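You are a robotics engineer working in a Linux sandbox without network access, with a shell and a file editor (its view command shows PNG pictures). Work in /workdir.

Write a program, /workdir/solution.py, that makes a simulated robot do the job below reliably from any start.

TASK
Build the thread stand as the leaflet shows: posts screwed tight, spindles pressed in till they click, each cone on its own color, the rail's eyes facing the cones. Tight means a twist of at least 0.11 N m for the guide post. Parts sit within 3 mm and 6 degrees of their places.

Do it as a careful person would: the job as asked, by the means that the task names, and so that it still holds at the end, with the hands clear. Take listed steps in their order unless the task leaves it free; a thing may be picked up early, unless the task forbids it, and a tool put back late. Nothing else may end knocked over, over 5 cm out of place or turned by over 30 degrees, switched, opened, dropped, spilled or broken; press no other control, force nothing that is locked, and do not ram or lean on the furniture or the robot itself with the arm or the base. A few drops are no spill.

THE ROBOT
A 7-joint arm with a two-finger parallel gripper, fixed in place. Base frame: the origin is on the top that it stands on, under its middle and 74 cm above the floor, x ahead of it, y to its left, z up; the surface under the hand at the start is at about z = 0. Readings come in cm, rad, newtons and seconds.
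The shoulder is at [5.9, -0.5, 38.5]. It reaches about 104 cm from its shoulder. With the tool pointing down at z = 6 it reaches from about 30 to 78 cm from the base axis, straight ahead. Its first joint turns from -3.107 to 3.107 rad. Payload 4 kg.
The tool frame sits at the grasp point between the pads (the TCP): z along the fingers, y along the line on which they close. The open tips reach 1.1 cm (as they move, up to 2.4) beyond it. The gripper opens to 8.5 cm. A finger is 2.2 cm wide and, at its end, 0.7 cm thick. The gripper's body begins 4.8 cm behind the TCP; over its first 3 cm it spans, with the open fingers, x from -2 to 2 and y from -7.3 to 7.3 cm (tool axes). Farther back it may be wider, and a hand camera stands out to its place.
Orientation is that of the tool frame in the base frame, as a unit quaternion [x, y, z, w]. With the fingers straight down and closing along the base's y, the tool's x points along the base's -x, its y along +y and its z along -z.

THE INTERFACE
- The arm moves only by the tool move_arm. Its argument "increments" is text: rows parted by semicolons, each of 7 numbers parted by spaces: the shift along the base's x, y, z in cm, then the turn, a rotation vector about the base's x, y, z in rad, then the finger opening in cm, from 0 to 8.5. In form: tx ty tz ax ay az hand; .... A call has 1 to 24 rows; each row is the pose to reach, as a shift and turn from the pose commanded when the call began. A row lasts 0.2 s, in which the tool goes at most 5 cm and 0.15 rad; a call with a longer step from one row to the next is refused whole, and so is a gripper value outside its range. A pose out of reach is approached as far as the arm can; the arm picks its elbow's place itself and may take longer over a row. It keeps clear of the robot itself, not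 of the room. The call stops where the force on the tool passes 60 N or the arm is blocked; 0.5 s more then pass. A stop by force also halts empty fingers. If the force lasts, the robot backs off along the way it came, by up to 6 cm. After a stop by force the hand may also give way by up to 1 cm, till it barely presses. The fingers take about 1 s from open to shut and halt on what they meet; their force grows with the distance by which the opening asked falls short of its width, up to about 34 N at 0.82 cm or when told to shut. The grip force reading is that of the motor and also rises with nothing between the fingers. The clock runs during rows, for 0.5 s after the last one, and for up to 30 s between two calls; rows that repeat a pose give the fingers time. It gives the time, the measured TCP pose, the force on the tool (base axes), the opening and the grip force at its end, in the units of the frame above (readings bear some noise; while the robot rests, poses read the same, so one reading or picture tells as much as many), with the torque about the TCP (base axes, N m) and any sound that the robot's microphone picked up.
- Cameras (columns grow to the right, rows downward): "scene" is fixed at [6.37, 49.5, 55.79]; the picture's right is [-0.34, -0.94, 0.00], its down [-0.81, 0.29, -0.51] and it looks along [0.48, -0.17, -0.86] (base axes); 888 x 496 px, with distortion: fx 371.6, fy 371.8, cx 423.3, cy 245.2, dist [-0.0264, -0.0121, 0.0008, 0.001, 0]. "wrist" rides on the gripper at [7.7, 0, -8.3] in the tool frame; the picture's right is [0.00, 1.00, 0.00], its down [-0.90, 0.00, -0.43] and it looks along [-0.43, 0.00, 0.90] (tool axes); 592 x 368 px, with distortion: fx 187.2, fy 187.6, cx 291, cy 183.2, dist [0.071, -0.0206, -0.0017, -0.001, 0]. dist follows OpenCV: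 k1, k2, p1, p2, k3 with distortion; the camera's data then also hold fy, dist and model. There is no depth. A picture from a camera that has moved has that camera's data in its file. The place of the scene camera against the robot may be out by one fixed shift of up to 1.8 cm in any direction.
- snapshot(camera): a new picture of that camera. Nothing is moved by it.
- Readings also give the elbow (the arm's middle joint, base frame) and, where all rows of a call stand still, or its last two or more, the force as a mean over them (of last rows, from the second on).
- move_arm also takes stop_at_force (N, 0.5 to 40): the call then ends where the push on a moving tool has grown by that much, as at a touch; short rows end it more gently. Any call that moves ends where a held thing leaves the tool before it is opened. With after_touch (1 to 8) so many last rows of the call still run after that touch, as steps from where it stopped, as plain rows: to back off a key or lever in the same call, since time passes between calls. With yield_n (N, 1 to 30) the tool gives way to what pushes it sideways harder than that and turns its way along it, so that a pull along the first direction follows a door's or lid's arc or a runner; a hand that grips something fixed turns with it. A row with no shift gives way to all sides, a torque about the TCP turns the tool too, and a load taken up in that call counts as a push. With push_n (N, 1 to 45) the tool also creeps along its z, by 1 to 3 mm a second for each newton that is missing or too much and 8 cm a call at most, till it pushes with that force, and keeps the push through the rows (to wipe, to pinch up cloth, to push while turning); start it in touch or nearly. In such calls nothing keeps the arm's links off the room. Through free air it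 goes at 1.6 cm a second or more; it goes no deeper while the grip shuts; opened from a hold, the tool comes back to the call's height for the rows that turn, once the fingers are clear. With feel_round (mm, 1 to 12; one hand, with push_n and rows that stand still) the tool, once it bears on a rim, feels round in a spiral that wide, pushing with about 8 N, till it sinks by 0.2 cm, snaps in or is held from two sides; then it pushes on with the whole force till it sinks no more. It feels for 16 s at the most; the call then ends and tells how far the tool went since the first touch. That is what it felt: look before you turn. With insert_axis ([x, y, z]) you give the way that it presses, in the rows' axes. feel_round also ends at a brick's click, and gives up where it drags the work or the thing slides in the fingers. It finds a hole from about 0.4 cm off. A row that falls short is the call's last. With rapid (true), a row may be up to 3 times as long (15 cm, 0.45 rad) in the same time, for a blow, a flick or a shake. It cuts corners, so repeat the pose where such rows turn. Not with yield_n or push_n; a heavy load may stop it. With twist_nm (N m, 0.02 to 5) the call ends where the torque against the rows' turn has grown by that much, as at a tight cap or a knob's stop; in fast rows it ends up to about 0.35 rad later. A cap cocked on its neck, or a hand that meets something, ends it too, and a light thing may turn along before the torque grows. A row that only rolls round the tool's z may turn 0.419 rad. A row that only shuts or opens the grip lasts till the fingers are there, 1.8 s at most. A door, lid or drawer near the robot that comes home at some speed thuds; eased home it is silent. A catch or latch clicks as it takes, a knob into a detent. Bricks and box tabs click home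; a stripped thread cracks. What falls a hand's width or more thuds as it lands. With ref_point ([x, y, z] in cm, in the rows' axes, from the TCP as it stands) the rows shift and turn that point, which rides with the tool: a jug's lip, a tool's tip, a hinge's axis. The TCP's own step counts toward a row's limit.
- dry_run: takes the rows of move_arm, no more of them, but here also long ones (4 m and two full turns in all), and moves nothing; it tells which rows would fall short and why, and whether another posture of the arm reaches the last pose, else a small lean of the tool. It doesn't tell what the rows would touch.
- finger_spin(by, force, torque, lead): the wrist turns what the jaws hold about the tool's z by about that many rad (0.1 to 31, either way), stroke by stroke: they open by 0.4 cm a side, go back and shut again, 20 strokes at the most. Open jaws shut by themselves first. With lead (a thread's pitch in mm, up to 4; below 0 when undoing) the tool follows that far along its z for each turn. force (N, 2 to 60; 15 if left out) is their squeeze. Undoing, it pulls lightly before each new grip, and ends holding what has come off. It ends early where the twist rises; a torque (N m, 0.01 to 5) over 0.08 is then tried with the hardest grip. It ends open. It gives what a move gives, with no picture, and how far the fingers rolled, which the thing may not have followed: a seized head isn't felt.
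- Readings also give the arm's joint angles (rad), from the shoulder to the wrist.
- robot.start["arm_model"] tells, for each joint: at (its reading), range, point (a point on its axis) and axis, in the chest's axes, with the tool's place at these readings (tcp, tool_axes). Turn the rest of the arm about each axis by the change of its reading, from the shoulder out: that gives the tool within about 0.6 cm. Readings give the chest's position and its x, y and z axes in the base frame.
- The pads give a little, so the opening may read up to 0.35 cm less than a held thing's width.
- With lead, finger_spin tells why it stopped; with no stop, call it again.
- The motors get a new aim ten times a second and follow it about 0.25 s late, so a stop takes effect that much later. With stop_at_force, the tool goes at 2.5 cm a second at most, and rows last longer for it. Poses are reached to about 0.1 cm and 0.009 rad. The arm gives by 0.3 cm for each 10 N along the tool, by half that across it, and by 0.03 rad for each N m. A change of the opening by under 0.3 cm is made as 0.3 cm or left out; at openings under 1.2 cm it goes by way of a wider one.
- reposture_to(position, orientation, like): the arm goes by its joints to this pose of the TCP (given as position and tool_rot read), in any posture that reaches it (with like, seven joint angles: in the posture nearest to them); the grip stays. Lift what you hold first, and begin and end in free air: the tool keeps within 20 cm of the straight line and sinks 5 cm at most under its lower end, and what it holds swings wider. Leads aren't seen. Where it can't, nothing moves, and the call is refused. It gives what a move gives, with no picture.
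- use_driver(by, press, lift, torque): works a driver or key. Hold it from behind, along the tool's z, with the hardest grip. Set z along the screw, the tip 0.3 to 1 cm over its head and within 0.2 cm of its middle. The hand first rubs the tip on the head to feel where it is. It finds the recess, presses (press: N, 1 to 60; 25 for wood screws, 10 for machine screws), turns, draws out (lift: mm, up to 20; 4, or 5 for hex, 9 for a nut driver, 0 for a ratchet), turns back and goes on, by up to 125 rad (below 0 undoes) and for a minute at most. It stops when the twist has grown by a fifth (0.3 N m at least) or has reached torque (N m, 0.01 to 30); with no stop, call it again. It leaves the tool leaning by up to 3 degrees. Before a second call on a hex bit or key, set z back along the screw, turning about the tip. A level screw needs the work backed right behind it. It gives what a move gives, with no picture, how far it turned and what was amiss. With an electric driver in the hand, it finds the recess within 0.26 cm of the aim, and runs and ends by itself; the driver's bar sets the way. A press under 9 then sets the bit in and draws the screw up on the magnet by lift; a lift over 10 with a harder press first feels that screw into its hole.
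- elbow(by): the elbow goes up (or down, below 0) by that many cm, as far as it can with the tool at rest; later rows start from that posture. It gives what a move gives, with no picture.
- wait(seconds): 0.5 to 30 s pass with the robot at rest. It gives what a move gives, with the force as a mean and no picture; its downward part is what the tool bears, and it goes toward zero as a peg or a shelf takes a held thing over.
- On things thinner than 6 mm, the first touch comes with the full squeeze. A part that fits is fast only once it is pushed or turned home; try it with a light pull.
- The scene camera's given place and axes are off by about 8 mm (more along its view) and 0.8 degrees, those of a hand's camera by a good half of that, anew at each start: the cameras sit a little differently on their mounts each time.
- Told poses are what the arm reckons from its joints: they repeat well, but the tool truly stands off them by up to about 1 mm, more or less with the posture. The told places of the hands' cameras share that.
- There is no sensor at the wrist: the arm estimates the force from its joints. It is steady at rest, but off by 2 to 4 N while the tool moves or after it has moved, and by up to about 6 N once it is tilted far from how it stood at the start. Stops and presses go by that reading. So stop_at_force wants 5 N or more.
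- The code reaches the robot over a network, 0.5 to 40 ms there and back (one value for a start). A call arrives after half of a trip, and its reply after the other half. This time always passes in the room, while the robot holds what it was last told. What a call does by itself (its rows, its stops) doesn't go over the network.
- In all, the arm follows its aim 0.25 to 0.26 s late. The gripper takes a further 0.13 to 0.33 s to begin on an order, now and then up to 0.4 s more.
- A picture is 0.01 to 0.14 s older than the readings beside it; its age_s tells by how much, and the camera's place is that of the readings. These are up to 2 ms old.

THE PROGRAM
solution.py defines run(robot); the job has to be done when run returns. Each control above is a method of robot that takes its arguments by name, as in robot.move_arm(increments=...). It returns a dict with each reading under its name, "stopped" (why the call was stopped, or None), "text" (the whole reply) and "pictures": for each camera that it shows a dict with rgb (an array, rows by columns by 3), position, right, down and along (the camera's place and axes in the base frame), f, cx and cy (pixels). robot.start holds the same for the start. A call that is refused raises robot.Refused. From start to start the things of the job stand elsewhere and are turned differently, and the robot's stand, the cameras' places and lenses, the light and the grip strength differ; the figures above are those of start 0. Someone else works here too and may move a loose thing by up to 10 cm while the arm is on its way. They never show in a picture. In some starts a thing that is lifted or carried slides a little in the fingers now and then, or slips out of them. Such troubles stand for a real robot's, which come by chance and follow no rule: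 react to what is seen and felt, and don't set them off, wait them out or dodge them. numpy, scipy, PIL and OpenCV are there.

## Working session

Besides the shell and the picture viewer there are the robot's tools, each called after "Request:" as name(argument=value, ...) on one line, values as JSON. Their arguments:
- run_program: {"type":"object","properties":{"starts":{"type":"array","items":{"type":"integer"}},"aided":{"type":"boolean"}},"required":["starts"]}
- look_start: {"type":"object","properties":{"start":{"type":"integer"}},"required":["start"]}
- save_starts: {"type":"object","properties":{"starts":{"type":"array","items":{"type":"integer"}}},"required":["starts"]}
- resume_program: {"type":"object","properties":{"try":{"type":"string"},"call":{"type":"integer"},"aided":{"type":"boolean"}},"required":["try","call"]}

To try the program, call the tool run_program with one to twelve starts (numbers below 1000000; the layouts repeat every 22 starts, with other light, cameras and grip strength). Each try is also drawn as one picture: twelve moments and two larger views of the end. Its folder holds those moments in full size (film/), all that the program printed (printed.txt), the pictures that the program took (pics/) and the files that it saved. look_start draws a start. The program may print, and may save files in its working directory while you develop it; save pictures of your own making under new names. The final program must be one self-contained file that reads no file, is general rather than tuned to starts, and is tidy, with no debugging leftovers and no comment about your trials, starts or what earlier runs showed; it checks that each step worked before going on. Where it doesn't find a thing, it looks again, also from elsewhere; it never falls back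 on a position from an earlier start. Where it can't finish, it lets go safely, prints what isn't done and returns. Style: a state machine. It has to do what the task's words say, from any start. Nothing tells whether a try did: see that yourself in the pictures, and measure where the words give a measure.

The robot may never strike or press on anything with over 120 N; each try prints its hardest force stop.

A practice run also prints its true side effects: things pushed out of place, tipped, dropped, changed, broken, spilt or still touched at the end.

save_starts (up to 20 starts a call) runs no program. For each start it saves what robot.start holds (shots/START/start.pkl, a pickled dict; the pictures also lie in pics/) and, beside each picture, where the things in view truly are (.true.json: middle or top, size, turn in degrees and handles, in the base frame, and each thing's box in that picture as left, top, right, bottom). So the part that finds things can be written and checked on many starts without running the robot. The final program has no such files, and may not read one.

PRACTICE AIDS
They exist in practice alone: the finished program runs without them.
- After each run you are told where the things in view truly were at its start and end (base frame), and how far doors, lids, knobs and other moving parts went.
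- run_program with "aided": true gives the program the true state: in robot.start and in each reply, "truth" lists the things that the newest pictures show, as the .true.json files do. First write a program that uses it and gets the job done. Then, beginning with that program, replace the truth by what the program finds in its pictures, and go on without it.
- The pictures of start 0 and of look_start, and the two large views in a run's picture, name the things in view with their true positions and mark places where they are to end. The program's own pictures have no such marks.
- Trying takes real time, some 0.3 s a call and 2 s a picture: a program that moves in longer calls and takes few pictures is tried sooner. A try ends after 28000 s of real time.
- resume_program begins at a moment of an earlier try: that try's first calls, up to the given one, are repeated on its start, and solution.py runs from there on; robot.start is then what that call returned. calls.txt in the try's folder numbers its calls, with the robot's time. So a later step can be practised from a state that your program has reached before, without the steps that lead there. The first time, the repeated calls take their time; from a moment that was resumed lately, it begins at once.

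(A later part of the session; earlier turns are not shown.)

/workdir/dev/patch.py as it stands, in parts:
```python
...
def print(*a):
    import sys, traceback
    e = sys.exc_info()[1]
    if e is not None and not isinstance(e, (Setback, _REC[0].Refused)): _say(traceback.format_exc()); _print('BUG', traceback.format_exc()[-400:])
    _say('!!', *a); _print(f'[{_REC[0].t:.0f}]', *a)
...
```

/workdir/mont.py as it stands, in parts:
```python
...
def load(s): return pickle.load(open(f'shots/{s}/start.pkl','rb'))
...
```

```bash
cd /workdir; python3 dev/ends.py 020; cat > dev/calls.py <<'EOF'
"""python3 dev/calls.py RUN first last name..."""
import sys,pickle
L=pickle.load(open(f'/workdir/runs/{sys.argv[1]}/log.pkl','rb'))
last={}
for n in range(int(sys.argv[2]),int(sys.argv[3])+1):
    name,kw,r=L[n]
    if name=='dry_run' or isinstance(r,str): continue
    o={k[:6]:v for k,v in kw.items() if k!='increments'}
    if name!='snapshot': print(n,name,o,len(kw.get('increments','').split(';')),'t',r['time_s'],r['position'],'F',r['contact_force'],'w',r['grip_width'],(r['stopped'] or '')[:110],r.get('heard') or '')
    else: print(n,'snap')
    now={}
    for t in r.get('truth') or []:
        if any(k in t['name'] for k in sys.argv[4:]):
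            key=(t['name'],tuple(t['centre']),t['yaw'],t['tilt']); now[key]=1
            if key not in last: print('        ',*key)
    last.update(now)
EOF
grep -n -B14 -A16 "has slid" runs/020_start65/trace.txt | cut -c1-170 | head -70
```

```text
020_start44 spin +0.02 +0.03 z6.8 t0 | spin +0.09 +0.01 z6.8 t0 | spin +0.02 +0.01 z6.8 t0 | post z11.9 | post z11.9 | cone +0.02 +0.03 z8.6 t0 | cone +0.09 +0.01 z8.6 t0 | cone +0.08 -0.07 z8.6 t0 | pinc +0.08 +0.04 z6.0 t0 | rail -0.01 -0.02 z19.1 t0
020_start45 spin +0.02 +0.01 z6.8 t0 | spin +0.01 -0.02 z6.8 t0 | spin +0.00 +0.10 z6.8 t0 | post z11.9 | post z11.9 | cone -0.05 +0.08 z8.6 t0 | cone +0.01 +0.13 z8.6 t0 | cone +0.15 +0.10 z8.6 t0 | pinc +0.06 +0.06 z6.0 t0 | rail +0.10 +0.02 z19.1 t0
020_start49 spin -0.01 +0.03 z6.8 t0 | spin +0.05 +0.02 z6.8 t0 | spin -0.03 +0.01 z6.8 t0 | post z11.9 | post z11.9 | cone -0.09 -0.04 z8.6 t0 | cone +0.05 +0.02 z8.6 t0 | cone +0.11 +0.01 z8.6 t0 | pinc -0.12 +0.06 z6.0 t0 | rail +0.01 -0.01 z19.1 t0
020_start50 spin -0.00 +0.01 z6.8 t0 | spin +0.01 +0.00 z6.8 t0 | spin +0.02 -0.00 z6.8 t0 | post z11.9 | post z11.9 | cone +0.06 -0.07 z8.6 t0 | cone -0.00 -0.14 z8.6 t0 | cone -0.05 -0.07 z8.6 t0 | pinc -0.02 +0.01 z6.0 t0 | rail -0.00 -0.01 z19.1 t0
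020_start58 spin -0.03 +0.05 z6.8 t0 | spin -0.06 +0.01 z6.8 t0 | spin -0.09 -0.03 z6.8 t0 | post z11.9 | post z11.9 | cone +0.03 +0.13 z8.6 t0 | cone -0.06 +0.01 z8.6 t0 | cone -0.01 -0.10 z8.6 t0 | pinc -0.11 -0.10 z6.0 t0 | rail +0.00 +0.02 z19.1 t0
020_start59 spin +0.10 +0.02 z6.8 t0 | spin +0.08 +0.04 z6.8 t0 | spin +0.05 +0.07 z6.8 t0 | post z11.9 | post z11.9 | cone +0.19 -0.03 z8.6 t0 | cone -0.03 -0.12 z8.6 t0 | cone +0.05 +0.07 z8.6 t0 | pinc +0.12 +0.06 z6.0 t0 | rail -0.03 +0.06 z19.1 t0
020_start60 spin +0.01 +0.09 z6.8 t0 | spin +0.00 +0.09 z6.8 t0 | spin -0.01 +0.09 z6.8 t0 | post z11.9 | post z11.9 | cone +0.01 +0.09 z8.6 t0 | cone +0.07 +0.02 z8.6 t0 | cone -0.01 +0.09 z8.6 t0 | pinc +0.04 -0.06 z6.0 t0 | rail +0.07 +0.13 z19.1 t0
020_start61 spin +0.00 -0.01 z6.8 t0 | spin +0.06 +0.06 z6.8 t0 | spin +0.04 +0.07 z6.8 t0 | post z11.9 | post z11.9 | cone +0.00 -0.01 z8.6 t0 | cone +0.12 -0.03 z8.6 t0 | cone +0.09 -0.02 z8.6 t0 | pinc +0.04 +0.14 z6.0 t0 | rail -0.02 -0.03 z19.1 t0
020_start62 spin +0.06 -0.02 z6.8 t0 | spin +0.06 -0.02 z6.8 t0 | spin -0.02 +0.05 z6.8 t0 | post z11.9 | post z11.9 | cone +0.06 -0.02 z8.6 t0 | cone +0.13 +0.05 z8.6 t0 | cone +0.05 -0.02 z8.6 t0 | pinc -0.03 +0.12 z6.0 t0 | rail -0.05 +0.03 z19.1 t0
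020_start63 spin +0.06 +0.03 z6.8 t0 | spin -0.01 -0.00 z6.8 t0 | spin +0.06 +0.00 z6.8 t0 | post z11.9 | post z11.9 | cone +0.02 -0.06 z8.6 t0 | cone +0.04 +0.08 z8.6 t0 | cone +0.06 +0.00 z8.6 t0 | pinc +0.05 -0.08 z6.0 t0 | rail +0.11 -0.03 z19.1 t0
020_start64 spin +0.01 -0.05 z6.8 t0 | spin +0.07 +0.02 z6.8 t0 | spin +0.06 +0.02 z6.8 t0 | post z11.9 | post z11.9 | cone +0.08 +0.02 z8.6 t0 | cone +0.07 +0.02 z8.6 t0 | cone -0.01 +0.09 z8.6 t0 | pinc -0.03 +0.16 z6.0 t0 | rail -0.07 -0.01 z19.1 t0
020_start65 spin +0.01 -0.03 z6.8 t0 | spin +0.04 -0.00 z6.8 t0 | spin +0.01 -0.05 z6.8 t0 | post z11.9 | post z11.9 | cone +0.23 -0.07 z8.6 t0 | cone -0.12 +0.11 z8.6 t0 | cone +0.07 +0.03 z8.6 t0 | pinc -0.00 +0.07 z6.0 t0 | rail -0.03 -0.03 z19.1 t0
173-== choose #147 t=476 pink cone q=[-0.1  0.8 -0.3  1.7 -0.6]
174-== accept #147 t=476 pink cone q=[-0.1  0.8 -0.3  1.7 -0.6]
175-== choose #147 t=476 pink cone q=[-0.1  0.8 -0.3  1.7 -0.6]
176-== make_plan #147 t=476 yellow cone q=[-0.1  0.8 -0.3  1.7 -0.6]
177-   plan roll -45 tilt 0 hold [0.  0.  6.3] -> seated True [35.78 44.06  3.85] roll -56 tilt 0
178-== approach #147 t=476 yellow cone q=[-0.1  0.8 -0.3  1.7 -0.6]
179-   base True [35.94 43.95  3.85] 134.93 [ 0.03  0.02 -0.05]
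180-   measure #152 yellow cone q=0.80 at [ 5.66 64.76  5.99] err [-0.04  0.06 -0.01] tilt 0.0/0
181-== grip #152 t=485 yellow cone q=[-0.1  1.   0.1  1.2 -0.8]
182-   #154 move_a {'stop_a': 12} [5.54, 64.73, 7.51] F [1.0, -0.3, -0.5] w 6.37   
183-== carry #155 t=492 yellow cone q=[-0.1  1.   0.1  1.  -0.8]
184-== align #159 t=501 yellow cone q=[ 0.1  1.5 -0.1  0.9 -0.9]
185-   held #160 q=0.30 slid [ 1.06 -0.24 -0.3 ] [ 5.73 -4.34  0.41] at [37.22 44.09 17.71] err [0.72 0.09 2.41] tilt 7.1/5
186-   base True [37.17 41.53  3.85] 130.92 [-0.08  0.08 -0.05]
187:!! the yellow cone has slid in the fingers, or the base has moved
188-== carry #160 t=501 yellow cone q=[ 0.1  1.5 -0.1  0.9 -0.9]
189-== align #162 t=502 yellow cone q=[ 0.1  1.5  0.   0.9 -1. ]
190-   held #163 q=0.66 slid [-0.81  0.    2.42] [-0.56  4.31 -0.03] at [36.33 41.07 14.79] err [-0.07  0.07  0.09] tilt 3.7/4
191-   base True [37.13 37.95  3.85] 125.33 [-0.12  0.1  -0.05]
192:!! the yellow cone has slid in the fingers, or the base has moved
193-== carry #163 t=502 yellow cone q=[ 0.1  1.5  0.   0.9 -1. ]
194-== align #166 t=505 yellow cone q=[ 0.1  1.6 -0.   1.  -0.9]
195-   held #167 q=0.75 slid [ 0.01 -0.04 -0.01] [ 0.09 -0.13 -0.  ] at [37.12 37.99 17.32] err [-0.08  0.09  0.02] tilt 0.3/0
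196-   base True [37.14 37.99  3.85] 125.32 [-0.1   0.13 -0.05]
197-== sink #168 t=506 yellow cone q=[ 0.1  1.6 -0.   1.  -0.9]
198-   #169 move_a {'stop_a': 9} [36.94, 38.07, 12.65] F [0.6, 0.6, 2.2] w 4.16 stopped in row 20: the force on the tool changed by as much   
199-   sunk -> release h=0.37 off [-0.01 -0.04]
200-== release #169 t=511 yellow cone q=[ 0.1  1.6 -0.   0.8 -0.9]
201-== verify #172 t=514 yellow cone q=[ 0.1  1.6 -0.   0.9 -0.9]
202-   base True [37.16 37.95  3.85] 125.33 [-0.09  0.1  -0.05]
203-   measure #172 yellow cone q=0.69 at [37.17 37.77  8.59] err [-0.13  0.07 -0.01] tilt 0.0/0
204-   seated True off [-0.16  0.1 ]
205-== choose #172 t=514 yellow cone q=[ 0.1  1.6 -0.   0.9 -0.9]
206-== accept #172 t=514 yellow cone q=[ 0.1  1.6 -0.   0.9 -0.9]
207-== choose #172 t=514 yellow cone q=[ 0.1  1.6 -0.   0.9 -0.9]
208-== make_plan #172 t=514 blue cone q=[ 0.1  1.6 -0.   0.9 -0.9]
```

```bash
cd /workdir; grep -n -B16 -A30 "was stopped" runs/020_start45/trace.txt | cut -c1-170; echo; grep -n -B6 -A16 "was stopped" runs/020_start44/trace.txt | cut -c1-170
```

```text
202-== accept #191 t=522 spindle q=[ 0.   1.5 -0.   0.8 -0.4]
203-== choose #191 t=522 spindle q=[ 0.   1.5 -0.   0.8 -0.4]
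204-== inspect #191 t=522 pink cone q=[ 0.   1.5 -0.   0.8 -0.4]
205-   base False [41.47 40.03  3.9 ] 135.21 [0.06 0.08 0.  ]
206-   measure #198 pink cone q=0.86 at [ 1.63 77.08  2.26] err [-0.07  0.08  0.06] tilt 94.3/94 yaw 134.0/31.0
207-   measure #198 pink cone q=0.86 at [ 1.63 77.08  2.26] err [-0.07  0.08  0.06] tilt 94.3/94 yaw 134.0/31.0
208-== choose #198 t=534 pink cone q=[-0.2  1.2  1.   0.8 -1.8]
209-== make_plan #198 t=534 pink cone q=[-0.2  1.2  1.   0.8 -1.8]
210-   plan roll 54 tilt 20 hold [0.   0.39 6.3 ] -> seated False [18.07 67.24  3.94] roll -120 tilt 20
211-== approach #198 t=534 pink cone q=[-0.2  1.2  1.   0.8 -1.8]
212-   base False [41.47 40.03  3.9 ] 135.21 [0.06 0.08 0.  ]
213-   measure #202 pink cone q=0.76 at [ 1.62 77.07  2.25] err [-0.08  0.07  0.05] tilt 94.2/94 yaw 133.8/31.0
214-== grip #202 t=543 pink cone q=[-1.   0.7  0.9  1.1  0.5]
215-   #204 move_a {'stop_a': 12} [0.39, 78.22, 2.52] F [1.9, 0.1, 0.6] w 6.4   
216-== carry #205 t=548 pink cone q=[-1.   0.5  0.8  1.   0.6]
217-   #208 move_a {} [7.79, 73.73, 6.0] F [0.8, -1.3, -0.3] w 4.4 stopped in row 12: the force on the tool passed its limit at  
218:!! carry: the arm was stopped on its way
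219-== recover #208 t=553 pink cone q=[-0.6  1.   1.   0.7 -0.7]
220-== let_down #208 t=553 pink cone q=[-0.6  1.   1.   0.7 -0.7]
221-   #209 move_a {'stop_a': 8} [7.79, 73.83, 5.92] F [1.2, -0.4, -0.2] w 4.4 stopped in row 4: the force on the tool changed by as much a  
222-== inspect #211 t=557 pink cone q=[-0.7  1.2  0.9  0.7 -0.7]
223-   base False [41.47 40.03  3.9 ] 135.21 [0.06 0.08 0.  ]
224-   measure #218 pink cone q=0.79 at [ 7.47 72.59  3.58] err [-0.03 -0.01  0.08] tilt 95.1/94 yaw 80.1/-23.0
225-   measure #221 pink cone q=0.83 at [ 7.49 72.61  3.56] err [-0.01  0.01  0.06] tilt 94.4/94 yaw 79.9/-23.0
226-== choose #221 t=569 pink cone q=[-0.3  0.5  0.1  1.3 -1.9]
227-== make_plan #221 t=569 pink cone q=[-0.3  0.5  0.1  1.3 -1.9]
228-   plan roll -12 tilt 20 hold [0.   0.49 6.3 ] -> seated False [18.07 67.24  3.94] roll -122 tilt 20
229-== approach #221 t=569 pink cone q=[-0.3  0.5  0.1  1.3 -1.9]
230-   base False [41.47 40.03  3.9 ] 135.21 [0.06 0.08 0.  ]
231-   measure #225 pink cone q=0.71 at [ 7.51 72.6   3.5 ] err [ 0.01  0.   -0.  ] tilt 94.0/94 yaw 80.1/-23.0
232-== grip #225 t=578 pink cone q=[-0.4  1.2  0.6  0.6 -0.6]
233-   #227 move_a {'stop_a': 12} [7.84, 74.18, 3.87] F [1.5, -0.8, -0.4] w 6.44   
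234-== carry #228 t=584 pink cone q=[-0.4  1.   0.7  0.6 -0.6]
235-== put_down #231 t=590 pink cone q=[ 0.1  0.7  0.2  1.2 -2.1]
236-   held #232 q=0.86 slid [ 0.05  0.01 -0.15] [ 0.24 -1.42 -0.01] at [22.19 64.8   5.52] err [-0.01  0.1   0.12] tilt 95.6/94 yaw -29.8/-133.0
237-   #234 move_a {'stop_a': 7} [23.65, 63.95, 3.87] F [0.5, 0.5, 0.2] w 4.51 stopped in row 11: the force on the tool changed by as much   
238-== inspect #236 t=596 pink cone q=[ 0.2  0.7  0.2  1.3 -2.1]
239-   base False [41.47 40.03  3.9 ] 135.21 [0.06 0.08 0.  ]
240-   measure #243 pink cone q=0.86 at [22.21 64.78  3.53] err [-0.09  0.08  0.03] tilt 94.4/94 yaw -29.9/-133.0
241-   measure #246 pink cone q=0.85 at [22.2  64.8   3.52] err [-0.1   0.1   0.02] tilt 94.3/94 yaw -29.8/-133.0
242-== choose #246 t=606 pink cone q=[-0.3  0.4  0.2  1.6 -0.4]
243-== make_plan #246 t=606 pink cone q=[-0.3  0.4  0.2  1.6 -0.4]
244-   plan roll 126 tilt 44 hold [0.  0.4 6.3] -> seated True [47.29 34.24  3.9 ] roll 37 tilt 50
245-== approach #246 t=606 pink cone q=[-0.3  0.4  0.2  1.6 -0.4]
246-   base False [41.47 40.03  3.9 ] 135.21 [0.06 0.08 0.  ]
247-   measure #250 pink cone q=0.87 at [22.23 64.72  3.53] err [-0.07  0.02  0.03] tilt 94.3/94 yaw -29.7/-133.0
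248-== grip #250 t=613 pink cone q=[-1.2  1.   0.5  1.1  1.5]

54-   base True [31.32 42.02  3.87] -36.70 [ 0.06  0.06 -0.03]
55-   measure #56 guide post q=0.78 at [65.95 25.98  9.3 ] err [ 0.15 -0.12 -0.  ] tilt 0.4/0
56-== grip #56 t=241 guide post q=[ 0.1  0.8 -0.1  1.3 -0.6]
57-   #58 move_a {'stop_a': 12} [65.92, 25.98, 14.09] F [-0.1, 0.9, -0.2] w 3.63   
58-== carry #59 t=247 guide post q=[ 0.1  0.9 -0.1  1.1 -0.6]
59-   #62 move_a {} [43.85, 41.64, 20.58] F [-0.9, -2.2, 14.9] w 1.77   
60:!! carry: the arm was stopped on its way
61-== recover #62 t=252 guide post q=[-0.   1.3  0.   1.  -0.6]
62-   held #63 q=0.64 slid [-0.17  0.07  2.94] [-0.11  1.34  0.  ] at [43.69 41.51 12.84] err [ 0.09 -0.09  0.54] tilt 1.5/0
63-== carry #63 t=252 guide post q=[-0.   1.3  0.   1.  -0.6]
64-== align #66 t=255 guide post q=[-0.   1.3  0.   1.1 -0.6]
65-   held #67 q=0.67 slid [ 0.15 -0.04  0.64] [0.46 0.86 0.01] at [43.85 41.58 14.22] err [ 0.05 -0.12 -0.08] tilt 0.8/0
66-   base True [31.32 41.9   3.87] -36.89 [ 0.06 -0.08 -0.03]
67-== sink #68 t=256 guide post q=[-0.   1.3  0.   1.1 -0.6]
68-   #69 move_a {'stop_a': 9} [44.04, 41.57, 21.31] F [0.4, -0.1, -1.0] w 1.77 stopped in row 7: the force on the tool changed by as much a  
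69-   #70 move_a {'push_n': 12, 'feel_r': 3} [43.91, 41.47, 20.55] F [1.0, 5.1, 2.7] w 1.77   
70-   sunk -> release h=0.30 off [-0.04  0.15]
71-== release #71 t=277 guide post q=[-0.   1.3  0.   1.1 -0.6]
72-== verify #74 t=280 guide post q=[-0.   1.3  0.   1.1 -0.6]
73-   base True [31.35 41.9   3.87] -36.82 [ 0.09 -0.08 -0.03]
74-   measure #74 guide post q=0.77 at [43.72 41.38 12.29] err [ 0.12 -0.02 -0.01] tilt 0.0/0
75-   seated True off [-0.   -0.03]
76-== choose #74 t=280 guide post q=[-0.   1.3  0.   1.1 -0.6]
```

```bash
cd /workdir; python3 dev/calls.py 020_start65 152 167 base cone; echo; python3 dev/calls.py 020_start45 202 212 cone; python3 - <<'EOF'
import pickle
for run,ns in (('020_start65',(157,158,159,161,162)),('020_start45',(208,))):
    L=pickle.load(open(f'/workdir/runs/{run}/log.pkl','rb'))
    for n in ns:
        print(n,L[n][0]); print(L[n][1].get('increments','').replace(';','\n')); print(L[n][2]['text'][:900].replace('\n',' | '))
EOF
```

```text
152 snap
         thread stand base (31.8, 44.5, 3.2) 135.0 0
         quilting cone (41.6, 38.1, 8.6) -155.0 0
         quilting cone (5.7, 64.7, 6.0) 71.0 0
         quilting cone (13.2, 71.7, 6.0) -51.0 0
         cone spindle (41.7, 38.1, 6.8) -30.0 0
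         cone spindle (30.1, 49.8, 6.8) -15.0 0
         cone spindle (35.9, 43.9, 6.8) -15.0 0
153 move_arm {} 4 t 486.7 [5.6, 64.71, 12.53] F [0.1, -0.5, 1.3] w 6.37  
154 move_arm {'stop_a': 12} 11 t 489.4 [5.54, 64.73, 7.51] F [1.0, -0.3, -0.5] w 6.37  
155 move_arm {} 2 t 491.7 [5.52, 64.74, 7.56] F [1.2, -0.4, -0.5] w 4.69  
         quilting cone (5.6, 64.8, 6.0) 72.0 0
156 move_arm {} 2 t 493.8 [5.43, 64.72, 9.61] F [1.5, -1.8, 0.4] w 4.22  
         quilting cone (5.6, 65.0, 6.0) 79.0 0
158 move_arm {} 24 t 499.3 [35.82, 44.57, 19.13] F [0.2, 8.5, -2.9] w 4.19  
         thread stand base (33.2, 43.5, 3.2) 133.0 0
         quilting cone (42.8, 36.9, 8.6) -157.0 0
         quilting cone (36.1, 45.0, 15.4) 52.0 7
         cone spindle (42.9, 36.8, 6.8) -31.0 0
         cone spindle (31.7, 48.8, 6.8) -16.0 0
         cone spindle (37.3, 42.8, 6.8) -17.0 1
159 move_arm {} 4 t 500.6 [36.15, 43.85, 19.01] F [2.5, 7.3, -0.2] w 4.19  
         thread stand base (33.2, 42.3, 3.2) 131.0 0
         quilting cone (42.5, 35.3, 8.6) -159.0 0
         quilting cone (36.5, 44.0, 15.3) 36.0 5
         cone spindle (42.6, 35.3, 6.8) -34.0 0
         cone spindle (31.9, 47.6, 6.8) -19.0 0
         cone spindle (37.2, 41.4, 6.8) -19.0 1
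160 snap
162 move_arm {} 3 t 502.4 [35.83, 41.22, 18.5] F [-0.2, 5.6, -0.4] w 4.19  
         thread stand base (33.3, 39.1, 3.2) 125.0 0
         quilting cone (41.9, 31.4, 8.6) -165.0 0
         quilting cone (36.4, 41.0, 14.7) 36.0 4
         cone spindle (42.0, 31.2, 6.8) -39.0 0
         cone spindle (32.5, 44.6, 6.8) -24.0 0
         cone spindle (37.2, 37.9, 6.8) -25.0 0
163 snap
164 move_arm {} 3 t 504.1 [35.85, 40.84, 20.85] F [-0.1, -0.1, -0.5] w 4.19  
         quilting cone (41.9, 31.3, 8.6) -165.0 0
         quilting cone (36.4, 40.5, 17.1) 36.0 4
166 move_arm {} 3 t 505.2 [36.86, 38.06, 21.05] F [0.9, 0.0, -0.5] w 4.19  
         quilting cone (37.2, 37.9, 17.3) 36.0 0
167 snap

202 snap
         quilting cone (1.7, 77.0, 2.2) 31.0 94
         quilting cone (9.7, 60.2, 6.0) -157.0 0
         quilting cone (32.9, 73.3, 6.0) 85.0 0
         cone spindle (47.3, 34.2, 6.8) -30.0 0
         cone spindle (35.6, 45.7, 6.8) -15.0 0
         cone spindle (41.4, 40.0, 6.8) -15.0 0
203 move_arm {} 4 t 544.3 [1.65, 77.03, 7.21] F [0.8, 0.3, -0.3] w 6.4  
204 move_arm {'stop_a': 12} 10 t 546.8 [0.39, 78.22, 2.52] F [1.9, 0.1, 0.6] w 6.4  
205 move_arm {} 2 t 548.5 [0.44, 78.22, 2.54] F [1.8, -0.1, 0.2] w 4.51  
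         quilting cone (1.6, 77.0, 2.2) 32.0 94
206 move_arm {} 2 t 550.2 [0.37, 78.16, 4.58] F [1.1, 0.1, -0.6] w 4.37  
         quilting cone (1.3, 77.2, 2.2) 32.0 94
208 move_arm {} 24 t 553.1 [7.79, 73.73, 6.0] F [0.8, -1.3, -0.3] w 4.4 stopped in row 12: the force on the tool passed its limit at 60 N (the readings are from after the stop); the  
         quilting cone (7.5, 72.5, 3.6) -27.0 96
         cone spindle (41.5, 40.0, 6.8) -15.0 0
209 move_arm {'stop_a': 8} 19 t 554.4 [7.79, 73.83, 5.92] F [1.2, -0.4, -0.2] w 4.4 stopped in row 4: the force on the tool changed by as much as was asked; the commanded pose now lies on the ro 
         quilting cone (7.5, 72.6, 3.5) -27.0 96
210 move_arm {} 2 t 555.7 [7.79, 73.83, 5.91] F [1.3, -0.5, -0.2] w 5.77  
         quilting cone (7.5, 72.6, 3.5) -23.0 94
211 move_arm {} 5 t 557.2 [7.68, 72.02, 10.59] F [1.0, -0.4, 0.1] w 5.77  
157 dry_run
-0.0900 -0.0200 2.3859 0.0011 -0.0021 -0.0058 0.0000
-0.0900 -0.0200 4.7217 0.0011 -0.0021 -0.0058 0.0000
-0.0900 -0.0200 7.0576 0.0011 -0.0021 -0.0058 0.0000
-0.0900 -0.0200 9.3934 0.0011 -0.0021 -0.0058 0.0000
3.9774 -2.7893 9.3934 0.0011 -0.0021 -0.0058 0.0000
6.0111 -4.1739 9.3934 0.0011 -0.0021 -0.0058 0.0000
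8.0448 -5.5586 9.3934 0.0011 -0.0021 -0.0058 0.0000
10.0785 -6.9432 9.3934 0.0011 -0.0021 -0.0058 0.0000
12.1122 -8.3279 9.3934 0.0011 -0.0021 -0.0058 0.0000
14.1459 -9.7125 9.3934 0.0011 -0.0021 -0.0058 0.0000
16.1796 -11.0972 9.3934 0.0011 -0.0021 -0.0058 0.0000
18.2133 -12.4818 9.3934 0.0011 -0.0021 -0.0058 0.0000
22.2807 -15.2511 9.3934 0.0011 -0.0021 -0.0058 0.0000
24.3144 -16.6358 9.3934 0.0011 -0.0021 -0.0058 0.0000
26.3481 -18.0204 9.3934 0.0011 -0.0021 -0.0058 0.0000
28.3818 -19.4051 9.3934 0.0011 -0.0021 -0.0058 0.0000
30.4155 -20.7897 9.3934 0.0011 -0.0021 -0.0058 0.0000
30.4155 -20.7897 9.3934 0.0009 -0.0019 -0.1033 0.0000
30.4155 -20.7897 9.3934 0.0007 -0.0017 -0.2007 0.0000
30.4155 -20.7897 9.3934 0.0006 -0.0015 -0.2982 0.0000
30.4155 -20.7897 9.3934 0.0003 -0.0010 -0.4931 0.0000
30.4155 -20.7897 9.3934 0.0002 -0.0007 -0.5905 0.0000
30.4155 -20.7897 9.3934 0.0002 -0.0005 -0.6880 0.0000
30.4155 -20.7897 9.3934 0.0002 -0.0002 -0.7854 0.0000
every row is in reach
158 move_arm
-0.0900 -0.0200 2.3859 0.0011 -0.0021 -0.0058 0.0000
-0.0900 -0.0200 4.7217 0.0011 -0.0021 -0.0058 0.0000
-0.0900 -0.0200 7.0576 0.0011 -0.0021 -0.0058 0.0000
-0.0900 -0.0200 9.3934 0.0011 -0.0021 -0.0058 0.0000
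1.9437 -1.4046 9.3934 0.0011 -0.0021 -0.0058 0.0000
3.9774 -2.7893 9.3934 0.0011 -0.0021 -0.0058 0.0000
6.0111 -4.1739 9.3934 0.0011 -0.0021 -0.0058 0.0000
8.0448 -5.5586 9.3934 0.0011 -0.0021 -0.0058 0.0000
10.0785 -6.9432 9.3934 0.0011 -0.0021 -0.0058 0.0000
12.1122 -8.3279 9.3934 0.0011 -0.0021 -0.0058 0.0000
14.1459 -9.7125 9.3934 0.0011 -0.0021 -0.0058 0.0000
16.1796 -11.0972 9.3934 0.0011 -0.0021 -0.0058 0.0000
18.2133 -12.4818 9.3934 0.0011 -0.0021 -0.0058 0.0000
20.2470 -13.8665 9.3934 0.0011 -0.0021 -0.0058 0.0000
22.2807 -15.2511 9.3934 0.0011 -0.0021 -0.0058 0.0000
24.3144 -16.6358 9.3934 0.0011 -0.0021 -0.0058 0.0000
26.3481 -18.0204 9.3934 0.0011 -0.0021 -0.0058 0.0000
28.3818 -19.4051 9.3934 0.0011 -0.0021 -0.0058 0.0000
30.4155 -20.7897 9.3934 0.0011 -0.0021 -0.0058 0.0000
30.4155 -20.7897 9.3934 0.0009 -0.0019 -0.1033 0.0000
30.4155 -20.7897 9.3934 0.0007 -0.0017 -0.2007 0.0000
30.4155 -20.7897 9.3934 0.0006 -0.0015 -0.2982 0.0000
30.4155 -20.7897 9.3934 0.0004 -0.0012 -0.3956 0.0000
30.4155 -20.7897 9.3934 0.0003 -0.0010 -0.4931 0.0000
time_s: 499.3 | position: [35.82, 44.57, 19.13] | tool_rot: [0.989, 0.146, 0.004, -0.016] | contact_force: [0.2, 8.5, -2.9] | wrist_torque: [0.93, 0.15, 0.03] | grip_width: 4.19 | grip_force: 41.2 | joint angles: [0.96, 0.735, -0.016, 1.513, -0.009, 0.864, -0.672] | elbow: [22.6, 22.8, 69.71] | joints allow a turn about the tool's z of: [3.142, -4.538] | chest position: [-0.01, 0.0, 38.46] | chest axes: [[1.0, 0.0, 0.0], [0.0, 1.0, -0.0001], [0.0, 0.0001, 1.0]]
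159 move_arm
0.1155 -0.6197 -0.1766 -0.0327 0.0045 -0.0982 0.0000
0.1155 -0.6197 -0.1766 -0.0325 0.0063 -0.1957 0.0000
0.1155 -0.6197 -0.1766 -0.0321 0.0082 -0.2931 0.0000
0.1155 -0.6197 -0.1766 -0.0321 0.0082 -0.2931 0.0000
time_s: 500.6 | position: [36.15, 43.85, 19.01] | tool_rot: [1.0, 0.001, 0.002, -0.001] | contact_force: [2.5, 7.3, -0.2] | wrist_torque: [0.73, -0.19, 0.07] | grip_width: 4.19 | grip_force: 41.3 | joint angles: [1.011, 0.742, 0.075, 1.501, -0.063, 0.899, -0.916] | elbow: [21.59, 23.81, 69.5] | joints allow a turn about the tool's z of: [2.793, -4.712] | chest position: [-0.01, 0.0, 38.46] | chest axes: [[1.0, 0.0, 0.0], [0.0, 1.0, 0.0], [0.0, 0.0, 1.0]]
161 dry_run
-0.0685 -1.2209 -0.2091 -0.0510 -0.0358 0.0025 0.0000
-0.1371 -2.4417 -0.4181 -0.1019 -0.0717 0.0049 0.0000
every row is in reach
162 move_arm
-0.0685 -1.2209 -0.2091 -0.0510 -0.0358 0.0025 0.0000
-0.1371 -2.4417 -0.4181 -0.1019 -0.0717 0.0049 0.0000
-0.1371 -2.4417 -0.4181 -0.1019 -0.0717 0.0049 0.0000
time_s: 502.4 | position: [35.83, 41.22, 18.5] | tool_rot: [0.998, 0.002, 0.032, 0.052] | contact_force: [-0.2, 5.6, -0.4] | wrist_torque: [0.52, 0.15, 0.0] | grip_width: 4.19 | grip_force: 41.7 | joint angles: [1.093, 0.742, 0.141, 1.532, 0.019, 0.923, -0.993] | elbow: [19.59, 25.11, 69.4] | joints allow a turn about the tool's z of: [2.793, -4.887] | chest position: [-0.01, 0.0, 38.46] | chest axes: [[1.0, 0.0, 0.0], [0.0, 1.0, 0.0], [0.0, 0.0, 1.0]]
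208 move_arm
-0.0700 -0.0600 1.1225 -0.0032 0.0035 0.0030 0.0000
0.7287 -0.5454 1.1225 -0.0030 0.0035 -0.0956 0.0000
1.5275 -1.0308 1.1225 -0.0027 0.0035 -0.1943 0.0000
2.3262 -1.5162 1.1225 -0.0025 0.0035 -0.2930 0.0000
3.1250 -2.0017 1.1225 -0.0023 0.0035 -0.3916 0.0000
3.9237 -2.4871 1.1225 -0.0020 0.0035 -0.4903 0.0000
4.7224 -2.9725 1.1225 -0.0018 0.0034 -0.5890 0.0000
5.5212 -3.4579 1.1225 -0.0016 0.0033 -0.6876 0.0000
6.3199 -3.9433 1.1225 -0.0014 0.0033 -0.7863 0.0000
7.1186 -4.4287 1.1225 -0.0013 0.0032 -0.8849 0.0000
7.9174 -4.9142 1.1225 -0.0011 0.0031 -0.9836 0.0000
8.7161 -5.3996 1.1225 -0.0010 0.0030 -1.0823 0.0000
9.5149 -5.8850 1.1225 -0.0008 0.0029 -1.1809 0.0000
10.3136 -6.3704 1.1225 -0.0007 0.0028 -1.2796 0.0000
11.1123 -6.8558 1.1225 -0.0006 0.0027 -1.3782 0.0000
11.9111 -7.3412 1.1225 -0.0005 0.0025 -1.4769 0.0000
12.7098 -7.8266 1.1225 -0.0004 0.0024 -1.5756 0.0000
13.5085 -8.3121 1.1225 -0.0004 0.0023 -1.6742 0.0000
14.3073 -8.7975 1.1225 -0.0003 0.0021 -1.7729 0.0000
15.1060 -9.2829 1.1225 -0.0003 0.0020 -1.8716 0.0000
15.9048 -9.7683 1.1225 -0.0003 0.0019 -1.9702 0.0000
16.7035 -10.2537 1.1225 -0.0003 0.0017 -2.0689 0.0000
17.5022 -10.7391 1.1225 -0.0003 0.0016 -2.1675 0.0000
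18.3010 -11.2245 1.1225 -0.0003 0.0015 -2.2662 0.0000
time_s: 553.1 | position: [7.79, 73.73, 6.0] | tool_rot: [0.743, 0.647, 0.122, -0.118] | contact_force: [0.8, -1.3, -0.3] | wrist_torque: [0.17, -0.01, -0.02] | grip_width: 4.4 | grip_force: 32.7 | joint angles: [1.295, 1.278, -0.649, 1.049, 0.97, 0.735, -0.668] | elbow: [17.5, 38.5, 51.0] | joints allow a turn about the tool's z of: [3.491, -3.84] | chest position: [0.01, 0.01, 38.47] | chest axes: [[1.0, 0.0, 0.0], [0.0, 1.0, 0.0], [0.0, 0.0, 1.0]] | stops so far: 1, the hardest at 60 N | stopped in row 12: the force on the tool passed its limit at 60 N (the readings are from after the stop); the commanded pose is now the measured one
```

```bash
cd /workdir; for s in 50 60 45; do echo "=== $s"; grep -n -B9 -A1 "rail slipped" runs/020_start$s/trace.txt | grep -E "plan roll|#[0-9]+ move|==" | cut -c1-170; done; python3 - <<'EOF'
import re,subprocess
for s in (50,60,45):
    T=open(f'/workdir/runs/020_start{s}/trace.txt').read()
    for m in re.finditer(r'#(\d+) move_a.*\n!! carry: the (rail|pincushion) slipped',T):
        n=int(m.group(1)); print('=====',s,m.group(2)); print(subprocess.run(['python3','dev/calls.py',f'020_start{s}',str(n-5),str(n+1),m.group(2)],capture_output=True,text=True).stdout)
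EOF
```

```text
=== 50
250-== make_plan #211 t=588 rail q=[ 0.3  1.5  0.6  0.6 -1.7]
251-   plan roll 65 tilt 0 hold [ 0.    1.97 15.3 ] -> seated True [52.04 36.28 18.97] roll -94 tilt 0
252-== approach #211 t=588 rail q=[ 0.3  1.5  0.6  0.6 -1.7]
255-== grip #215 t=595 rail q=[-0.8  0.7  0.8  1.3  0.9]
256-   #217 move_a {'stop_a': 12} [58.19, 45.0, 3.87] F [-0.7, -1.2, -0.2] w 4.25   
257-== carry #218 t=600 rail q=[-0.7  0.7  0.8  1.2  0.9]
258-   #221 move_a {} [58.11, 45.0, 17.84] F [0.0, -0.3, -1.2] w 0.0 stopped in row 6: the held thing left the tool; the commande  
260-== recover #221 t=603 rail q=[-0.8  0.6  0.7  1.4  0.9]
268-== make_plan #234 t=619 rail q=[-0.1  0.9  0.6  1.1  1.5]
269-   plan roll 73 tilt 0 hold [ 0.    1.98 15.3 ] -> seated True [52.02 36.28 18.97] roll -95 tilt 0
270-== approach #234 t=619 rail q=[-0.1  0.9  0.6  1.1  1.5]
273-== grip #238 t=624 rail q=[-0.2  0.7  0.2  1.2  1.2]
274-   #240 move_a {'stop_a': 12} [59.02, 44.22, 3.86] F [0.4, -0.6, -0.2] w 4.25   
275-== carry #241 t=628 rail q=[-0.2  0.7  0.2  1.1  1.2]
276-   #244 move_a {} [59.05, 44.2, 20.1] F [0.7, -1.0, 0.4] w 0.0 stopped in row 7: the held thing left the tool; the commande  
278-== recover #244 t=632 rail q=[-0.3  0.6  0.2  1.4  1.2]
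=== 60
270-== make_plan #236 t=606 rail q=[-0.2  1.  -0.4  1.2  2.2]
271-   plan roll 7 tilt 2 hold [-0.   -1.99  7.9 ] -> seated True [44.99 26.55 19.02] roll 91 tilt 0
272-== approach #236 t=606 rail q=[-0.2  1.  -0.4  1.2  2.2]
275-== grip #240 t=612 rail q=[ 0.6  1.5 -0.6  0.8  0.6]
276-   #242 move_a {'stop_a': 12} [15.42, 53.99, 3.89] F [0.1, -1.1, 2.2] w 4.25   
277-== carry #243 t=617 rail q=[ 0.5  1.5 -0.6  0.7  0.6]
278-   #246 move_a {} [15.47, 54.01, 6.35] F [1.4, -0.6, 1.4] w 0.0 stopped in row 1: the held thing left the tool; the commande  
280-== recover #246 t=619 rail q=[ 0.5  1.5 -0.6  0.8  0.6]
=== 45
358-== make_plan #348 t=773 rail q=[-0.1  1.4  0.7  0.7  1.6]
359-   plan roll 88 tilt 3 hold [ 0.    1.98 15.3 ] -> seated True [28.25 43.25 19.05] roll 91 tilt 0
360-== approach #348 t=773 rail q=[-0.1  1.4  0.7  0.7  1.6]
363-== grip #352 t=778 rail q=[-0.3  0.8  0.3  1.2  1.4]
364-   #354 move_a {'stop_a': 12} [50.5, 48.75, 3.85] F [1.0, 0.0, 0.4] w 4.25   
365-== carry #355 t=783 rail q=[-0.3  0.8  0.3  1.1  1.4]
366-   #358 move_a {} [48.88, 46.48, 26.82] F [0.9, 0.5, -0.4] w 0.0 stopped in row 11: the held thing left the tool; the command thud 
368-== recover #358 t=786 rail q=[-0.3  0.8  0.2  1.4  1.4]
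===== 50 rail
216 move_arm {} 1 t 595.9 [58.16, 45.01, 8.83] F [-1.4, -0.7, 0.3] w 4.25  
         thread guide rail (58.2, 48.8, 2.0) 106.0 0
217 move_arm {'stop_a': 12} 10 t 598.4 [58.19, 45.0, 3.87] F [-0.7, -1.2, -0.2] w 4.25  
218 move_arm {} 2 t 600.1 [58.2, 45.01, 3.91] F [-0.8, -1.4, -0.2] w 2.4  
219 move_arm {} 2 t 601.2 [58.18, 45.01, 5.91] F [-0.9, -0.5, -1.4] w 2.4  
         thread guide rail (58.2, 48.7, 4.0) 106.0 0
221 move_arm {} 24 t 603.3 [58.11, 45.0, 17.84] F [0.0, -0.3, -1.2] w 0.0 stopped in row 6: the held thing left the tool; the commanded pose is now the measured one 
         thread guide rail (58.6, 47.9, 2.0) 112.0 0
222 move_arm {} 2 t 604.8 [58.13, 45.01, 17.85] F [-0.2, -0.6, -0.8] w 1.28  

===== 50 rail
239 move_arm {} 1 t 624.4 [59.07, 44.24, 8.8] F [-0.9, -0.6, -1.4] w 4.25  
         thread guide rail (58.6, 47.9, 2.0) 112.0 0
240 move_arm {'stop_a': 12} 10 t 626.9 [59.02, 44.22, 3.86] F [0.4, -0.6, -0.2] w 4.25  
241 move_arm {} 2 t 628.4 [59.07, 44.18, 3.9] F [0.5, 0.3, -0.7] w 2.4  
         thread guide rail (58.6, 47.9, 2.0) 113.0 0
242 move_arm {} 2 t 629.4 [59.08, 44.16, 5.92] F [1.1, 0.5, -0.7] w 2.4  
         thread guide rail (58.6, 47.9, 4.0) 113.0 0
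244 move_arm {} 24 t 631.7 [59.05, 44.2, 20.1] F [0.7, -1.0, 0.4] w 0.0 stopped in row 7: the held thing left the tool; the commanded pose is now the measured one 
         thread guide rail (59.4, 46.0, 2.0) 105.0 0
245 move_arm {} 2 t 633.2 [59.07, 44.21, 20.12] F [-0.2, -0.9, 0.2] w 1.28  

===== 60 rail
241 move_arm {} 1 t 613.0 [15.26, 53.96, 8.88] F [1.1, 0.4, 1.4] w 4.25  
         thread guide rail (16.6, 57.6, 2.0) 90.0 0
242 move_arm {'stop_a': 12} 10 t 615.5 [15.42, 53.99, 3.89] F [0.1, -1.1, 2.2] w 4.25  
243 move_arm {} 2 t 617.2 [15.41, 53.99, 3.9] F [-0.6, -1.4, 2.5] w 2.39  
         thread guide rail (16.5, 57.6, 2.0) 90.0 0
244 move_arm {} 2 t 618.2 [15.44, 53.95, 5.9] F [1.9, -0.2, 1.5] w 2.05  
         thread guide rail (16.6, 57.4, 2.0) 90.0 0
246 move_arm {} 24 t 619.0 [15.47, 54.01, 6.35] F [1.4, -0.6, 1.4] w 0.0 stopped in row 1: the held thing left the tool; the commanded pose is now the measured one 
247 move_arm {} 2 t 620.3 [15.46, 53.98, 6.31] F [1.6, -0.1, 1.5] w 1.27  

===== 45 pincushion
301 move_arm {} 1 t 699.0 [19.25, 78.93, 9.34] F [0.3, -0.6, 0.3] w 6.03  
         round pincushion (20.2, 80.4, 3.4) 100.0 0
302 move_arm {'stop_a': 12} 11 t 701.7 [20.08, 80.29, 4.51] F [0.3, 0.8, -0.6] w 6.03  
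303 move_arm {} 2 t 703.2 [20.08, 80.36, 4.53] F [0.8, -1.1, -0.8] w 4.37  
         round pincushion (20.2, 80.5, 3.5) 99.0 0
304 move_arm {} 2 t 704.3 [20.1, 80.29, 6.49] F [0.7, -0.6, -0.6] w 4.37  
         round pincushion (20.2, 80.4, 5.4) 99.0 0
306 move_arm {} 17 t 707.6 [28.43, 54.76, 9.72] F [1.1, 0.3, 1.9] w 2.81 stopped in row 15: the held thing left the tool; the commanded pose is now the measured one 
         round pincushion (31.4, 61.1, 3.5) 43.0 90
307 move_arm {} 2 t 709.4 [28.4, 54.75, 9.72] F [0.9, 1.5, 1.5] w 4.11  
         round pincushion (32.9, 62.5, 3.5) -137.0 90

===== 45 rail
353 move_arm {} 1 t 778.5 [50.67, 48.9, 8.88] F [0.9, 0.4, 0.1] w 4.25  
         thread guide rail (48.6, 51.9, 2.0) 135.0 0
354 move_arm {'stop_a': 12} 10 t 781.1 [50.5, 48.75, 3.85] F [1.0, 0.0, 0.4] w 4.25  
355 move_arm {} 2 t 782.6 [50.51, 48.7, 3.9] F [1.1, -0.2, -0.3] w 2.44  
356 move_arm {} 2 t 783.5 [50.53, 48.75, 5.9] F [0.7, 0.8, -0.7] w 2.44  
         thread guide rail (48.6, 51.9, 3.9) 135.0 0
358 move_arm {} 19 t 786.5 [48.88, 46.48, 26.82] F [0.9, 0.5, -0.4] w 0.0 stopped in row 11: the held thing left the tool; the commanded pose is now the measured one thud
         thread guide rail (48.5, 51.8, 2.0) 135.0 0
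359 move_arm {} 2 t 788.0 [48.91, 46.49, 26.84] F [0.0, 0.6, 1.4] w 1.29  
```

```bash
cd /workdir; cat dev/replay.py dev/cases.py; cat /tmp/h2.py; cat dev/reg.py
```

```text
"""python3 dev/replay.py run...: replays a try with its own program and saves each vision call's inputs as cases.pkl"""
import sys,pickle,glob,json,cv2,numpy as np,os
class End(BaseException): pass
def replay(run):
    d=f'/workdir/runs/{run}'; src=open(d+'/solution.py').read().split('# ================= DEV ONLY')[0]; G={}; exec(compile(src,'sol','exec'),G); G['print']=lambda *a:None
    L=pickle.load(open(d+'/log.pkl','rb'))
    files=sorted(glob.glob(d+'/pics/*.png'),key=lambda f:int(f.split('/')[-1].split('_')[0]))[2:]
    files=dict(zip([i for i,l in enumerate(L) if l[0]=='snapshot'],files))
    class Rb:
        class Refused(Exception): pass
        start=L[0][2]; n=0
        def __getattr__(s,name):
            def call(**kw):
                s.n+=1
                if s.n>=len(L) or L[s.n][0]!=name: print('diverged',s.n); raise End
                r=L[s.n][2]
                if isinstance(r,str): raise s.Refused(r)
                if name=='snapshot': r=dict(r,pictures={k:dict(v,rgb=cv2.imread(files[s.n])[:,:,::-1],n=s.n) for k,v in r['pictures'].items()})
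                return r
            return call
    rb=Rb(); V=G['View']; i0=V.__init__
    def init(s,p,*a): i0(s,p,*a); s.n=p['n']
    V.__init__=init; S=G['Scene']; cases=[]; depth=[0]; pp=lambda p:p and (p.p.copy(),p.R.copy())
    def state(s): return dict(mount=s.mount,mc=s.mat_colour,base=pp(s.base),mat=pp(s.mat),bank=s.bank and (s.bank.stations,s.bank.clear),holders=[(pp(h.pose),h.normals,h.offsets) for h in s.holders],parts=[(pp(p.pose),p.home,p.done) for p in s.parts])
    def hook(name):
        f=getattr(S,name)
        def g(s,*a,**k):
            st=state(s) if not depth[0] else None; depth[0]+=1; r=f(s,*a,**k); depth[0]-=1
            if st:
                part=a[0] if name!='track_base' else None; vs=a[0] if name=='track_base' else a[2] if name=='measure_held' else a[1]; vs=vs if isinstance(vs,list) else [vs]
                cases.append(dict(kind=name,n=rb.n,state=st,part=part and s.parts.index(part),views=[v.n for v in vs],args=a[2:] if name in('measure','search') else (),kw=k,result=r,pose=pp(part.pose if part else s.base),caller=sys._getframe(1).f_code.co_name))
            return r
        setattr(S,name,g)
    for n in('measure','measure_held','search','is_missing','track_base'): hook(n)
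    try: G['run'](rb)
    except End: pass
    pickle.dump(cases,open(d+'/cases.pkl','wb')); print(run,len(cases),'cases',rb.n,'/',len(L)-1)
for r in sys.argv[1:]: replay(r)
exec(open('/workdir/dev/lib.py').read())
_NM = {'post': 'guide post', 'spindle': 'cone spindle', 'cone': 'quilting cone', 'pincushion': 'round pincushion', 'rail': 'thread guide rail'}
RUNS={}
def cases(run):
    if run not in RUNS:
        R=RUNS[run]=Run(run); R.cases=pickle.load(open(R.d+'/cases.pkl','rb'))
        for c in R.cases: c['run']=run
    return RUNS[run].cases
def ortho(q):
    u,_,vt=np.linalg.svd(q[1]); return Pose(q[0],u@vt)
def setup(c):
    R=RUNS[c['run']]; st=c['state']; S=R.S=Scene(); S.mount,S.mat_colour=st['mount'],st['mc']; S.base,S.mat=ortho(st['base']),ortho(st['mat']); S.bank=Bank(S.mat,*st['bank'])
    S.holders=[Block(Pose(*p),n,o) for p,n,o in st['holders']]; S.surveyed=True
    for p,(q,p.home,p.done) in zip(S.parts,st['parts']): p.pose=q and ortho(q)
    return S,(S.parts[c['part']] if c['part'] is not None else None),[R.view(n) for n in c['views']]
def sane(c): return abs(np.linalg.det(c['state']['base'][1])-1)<1e-3
def centre(p): return p.middle+(p.pose.R[:,0]*1.05 if p.shape is RAIL else 0)
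def truth(c,p):
    L=RUNS[c['run']].L; T=[t for n in c['views'] for t in L[n][2].get('truth',[]) if t['name']==_NM[p.name.split()[-1]]]
    return min(T,key=lambda t:np.linalg.norm(centre(p)-t['centre'])) if T else None
def bias(c):
    L=RUNS[c['run']].L; b=ortho(c['state']['base'])
    for n in range(c['n'],0,-1):
        for t in (L[n][2].get('truth',[]) if L[n][0]=='snapshot' else []):
            if 'base' in t['name']: return b([*BOARD_MIDDLE,-.7])-t['centre']
def report(c,p):
    if p.pose is None: return 'none'
    t=truth(c,p); tilt=angle_between(p.pose.axis,UP)/DEG
    return f"{centre(p).round(2)} err {(centre(p)-t['centre']-bias(c)).round(2)} tilt {tilt:.1f}/{t['tilt']}" if t else f'{centre(p)} no truth'
def case(run,n,kind,k=0): return [c for c in cases(run) if c['n']==n and c['kind']==kind][k]
ALL=[f'018_start{s}' for s in (0,1,2,5,6,11,15,17)]
exec(open('/workdir/dev/cases.py').read())
def errs(c,p):
    t=truth(c,p); tilt=angle_between(p.pose.axis,UP)/DEG
    if p.shape is RAIL: tilt=np.arccos(abs(p.pose.R[2,1]))/DEG
    return np.r_[c['views'] and tool.R.T@(centre(p)-t['centre']-bias(c)),tilt-t['tilt']]
if len(sys.argv)>1: exec(open(sys.argv[1]).read())
E={}
for run in ALL:
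    for c in cases(run):
        if c['kind']=='measure_held' and not(run.endswith('t5') and 90<c['n']<200):
            S,p,(v,)=setup(c); tool=v.tool; e0=errs(c,p); q=S.measure_held(p,v.tool,v); e1=errs(c,p)
            E.setdefault(p.name.split()[-1],[]).append(np.r_[e0,e1])
            if np.abs(e0[:3]).max()>.22 or np.abs(e1[:3]).max()>.2 or max(abs(e0[3]),abs(e1[3]))>1.3: print(run[4:],c['n'],c['caller'][:5],p.name,'prior',e0.round(2),'fit',e1.round(2),f'{q:.2f}')
for k,e in E.items(): e=np.array(e); print(k,len(e),'median prior',np.median(np.abs(e[:,:4]),0),'fit',np.median(np.abs(e[:,4:]),0),'mean fit',e[:,4:].mean(0),'rms',np.sqrt((e[:,4:]**2).mean(0)))
"""vision regression: python3 dev/reg.py tag [old tag]"""
exec(open('/workdir/dev/cases.py').read())
import os
out={}
for run in (os.environ.get('RUNS','').split() or ALL):
    seen={}
    for i,c in enumerate(cases(run)):
        if c['kind'] not in('measure','search') or not sane(c) or not c['views'] or c['part'] is None: continue
        key=(c['kind'],c['caller'],c['part']); seen[key]=seen.get(key,0)+1
        if seen[key]>3 or c['kind']=='search' and c['n']<45 and c['part'] not in(4,5,9) or c['state']['mat'] is None: continue
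        S,p,vs=setup(c)
        if c['kind']=='search':
            if not S.search(p,vs,*c.get('args',())): out[run,i]=(c['n'],'search',p.name,0,np.zeros(3),0); continue
            q=S.measure(p,vs)
        else: q=S.measure(p,vs,*c['args'],**c['kw'])
        t=truth(c,p); b=bias(c)
        if not t: continue
        tilt=angle_between(p.pose.axis,UP)/DEG if p.shape is not RAIL else np.arccos(abs(p.pose.R[2,1]))/DEG
        out[run,i]=(c['n'],c['caller'][:7],p.name,q,centre(p)-t['centre']-(0 if b is None else b),tilt-t['tilt'])
pickle.dump(out,open(f'/tmp/reg_{sys.argv[1]}.pkl','wb'))
if len(sys.argv)>2:
    old=pickle.load(open(f'/tmp/reg_{sys.argv[2]}.pkl','rb')); D={}
    for k,r in out.items():
        if k not in old: continue
        o=old[k]; D.setdefault(r[2].split()[-1],[]).append((o[3],r[3],np.linalg.norm(o[4]),np.linalg.norm(r[4])))
        if abs(r[3]-o[3])>.07 or np.linalg.norm(r[4]-o[4])>.15 or abs(r[5]-o[5])>2: print(k[0][4:],*r[:3],f'q {o[3]:.2f}>{r[3]:.2f}',o[4].round(2),r[4].round(2),f'{o[5]:.1f}>{r[5]:.1f}')
    for k,d in D.items(): print(k,len(d),np.median(d,0))
```

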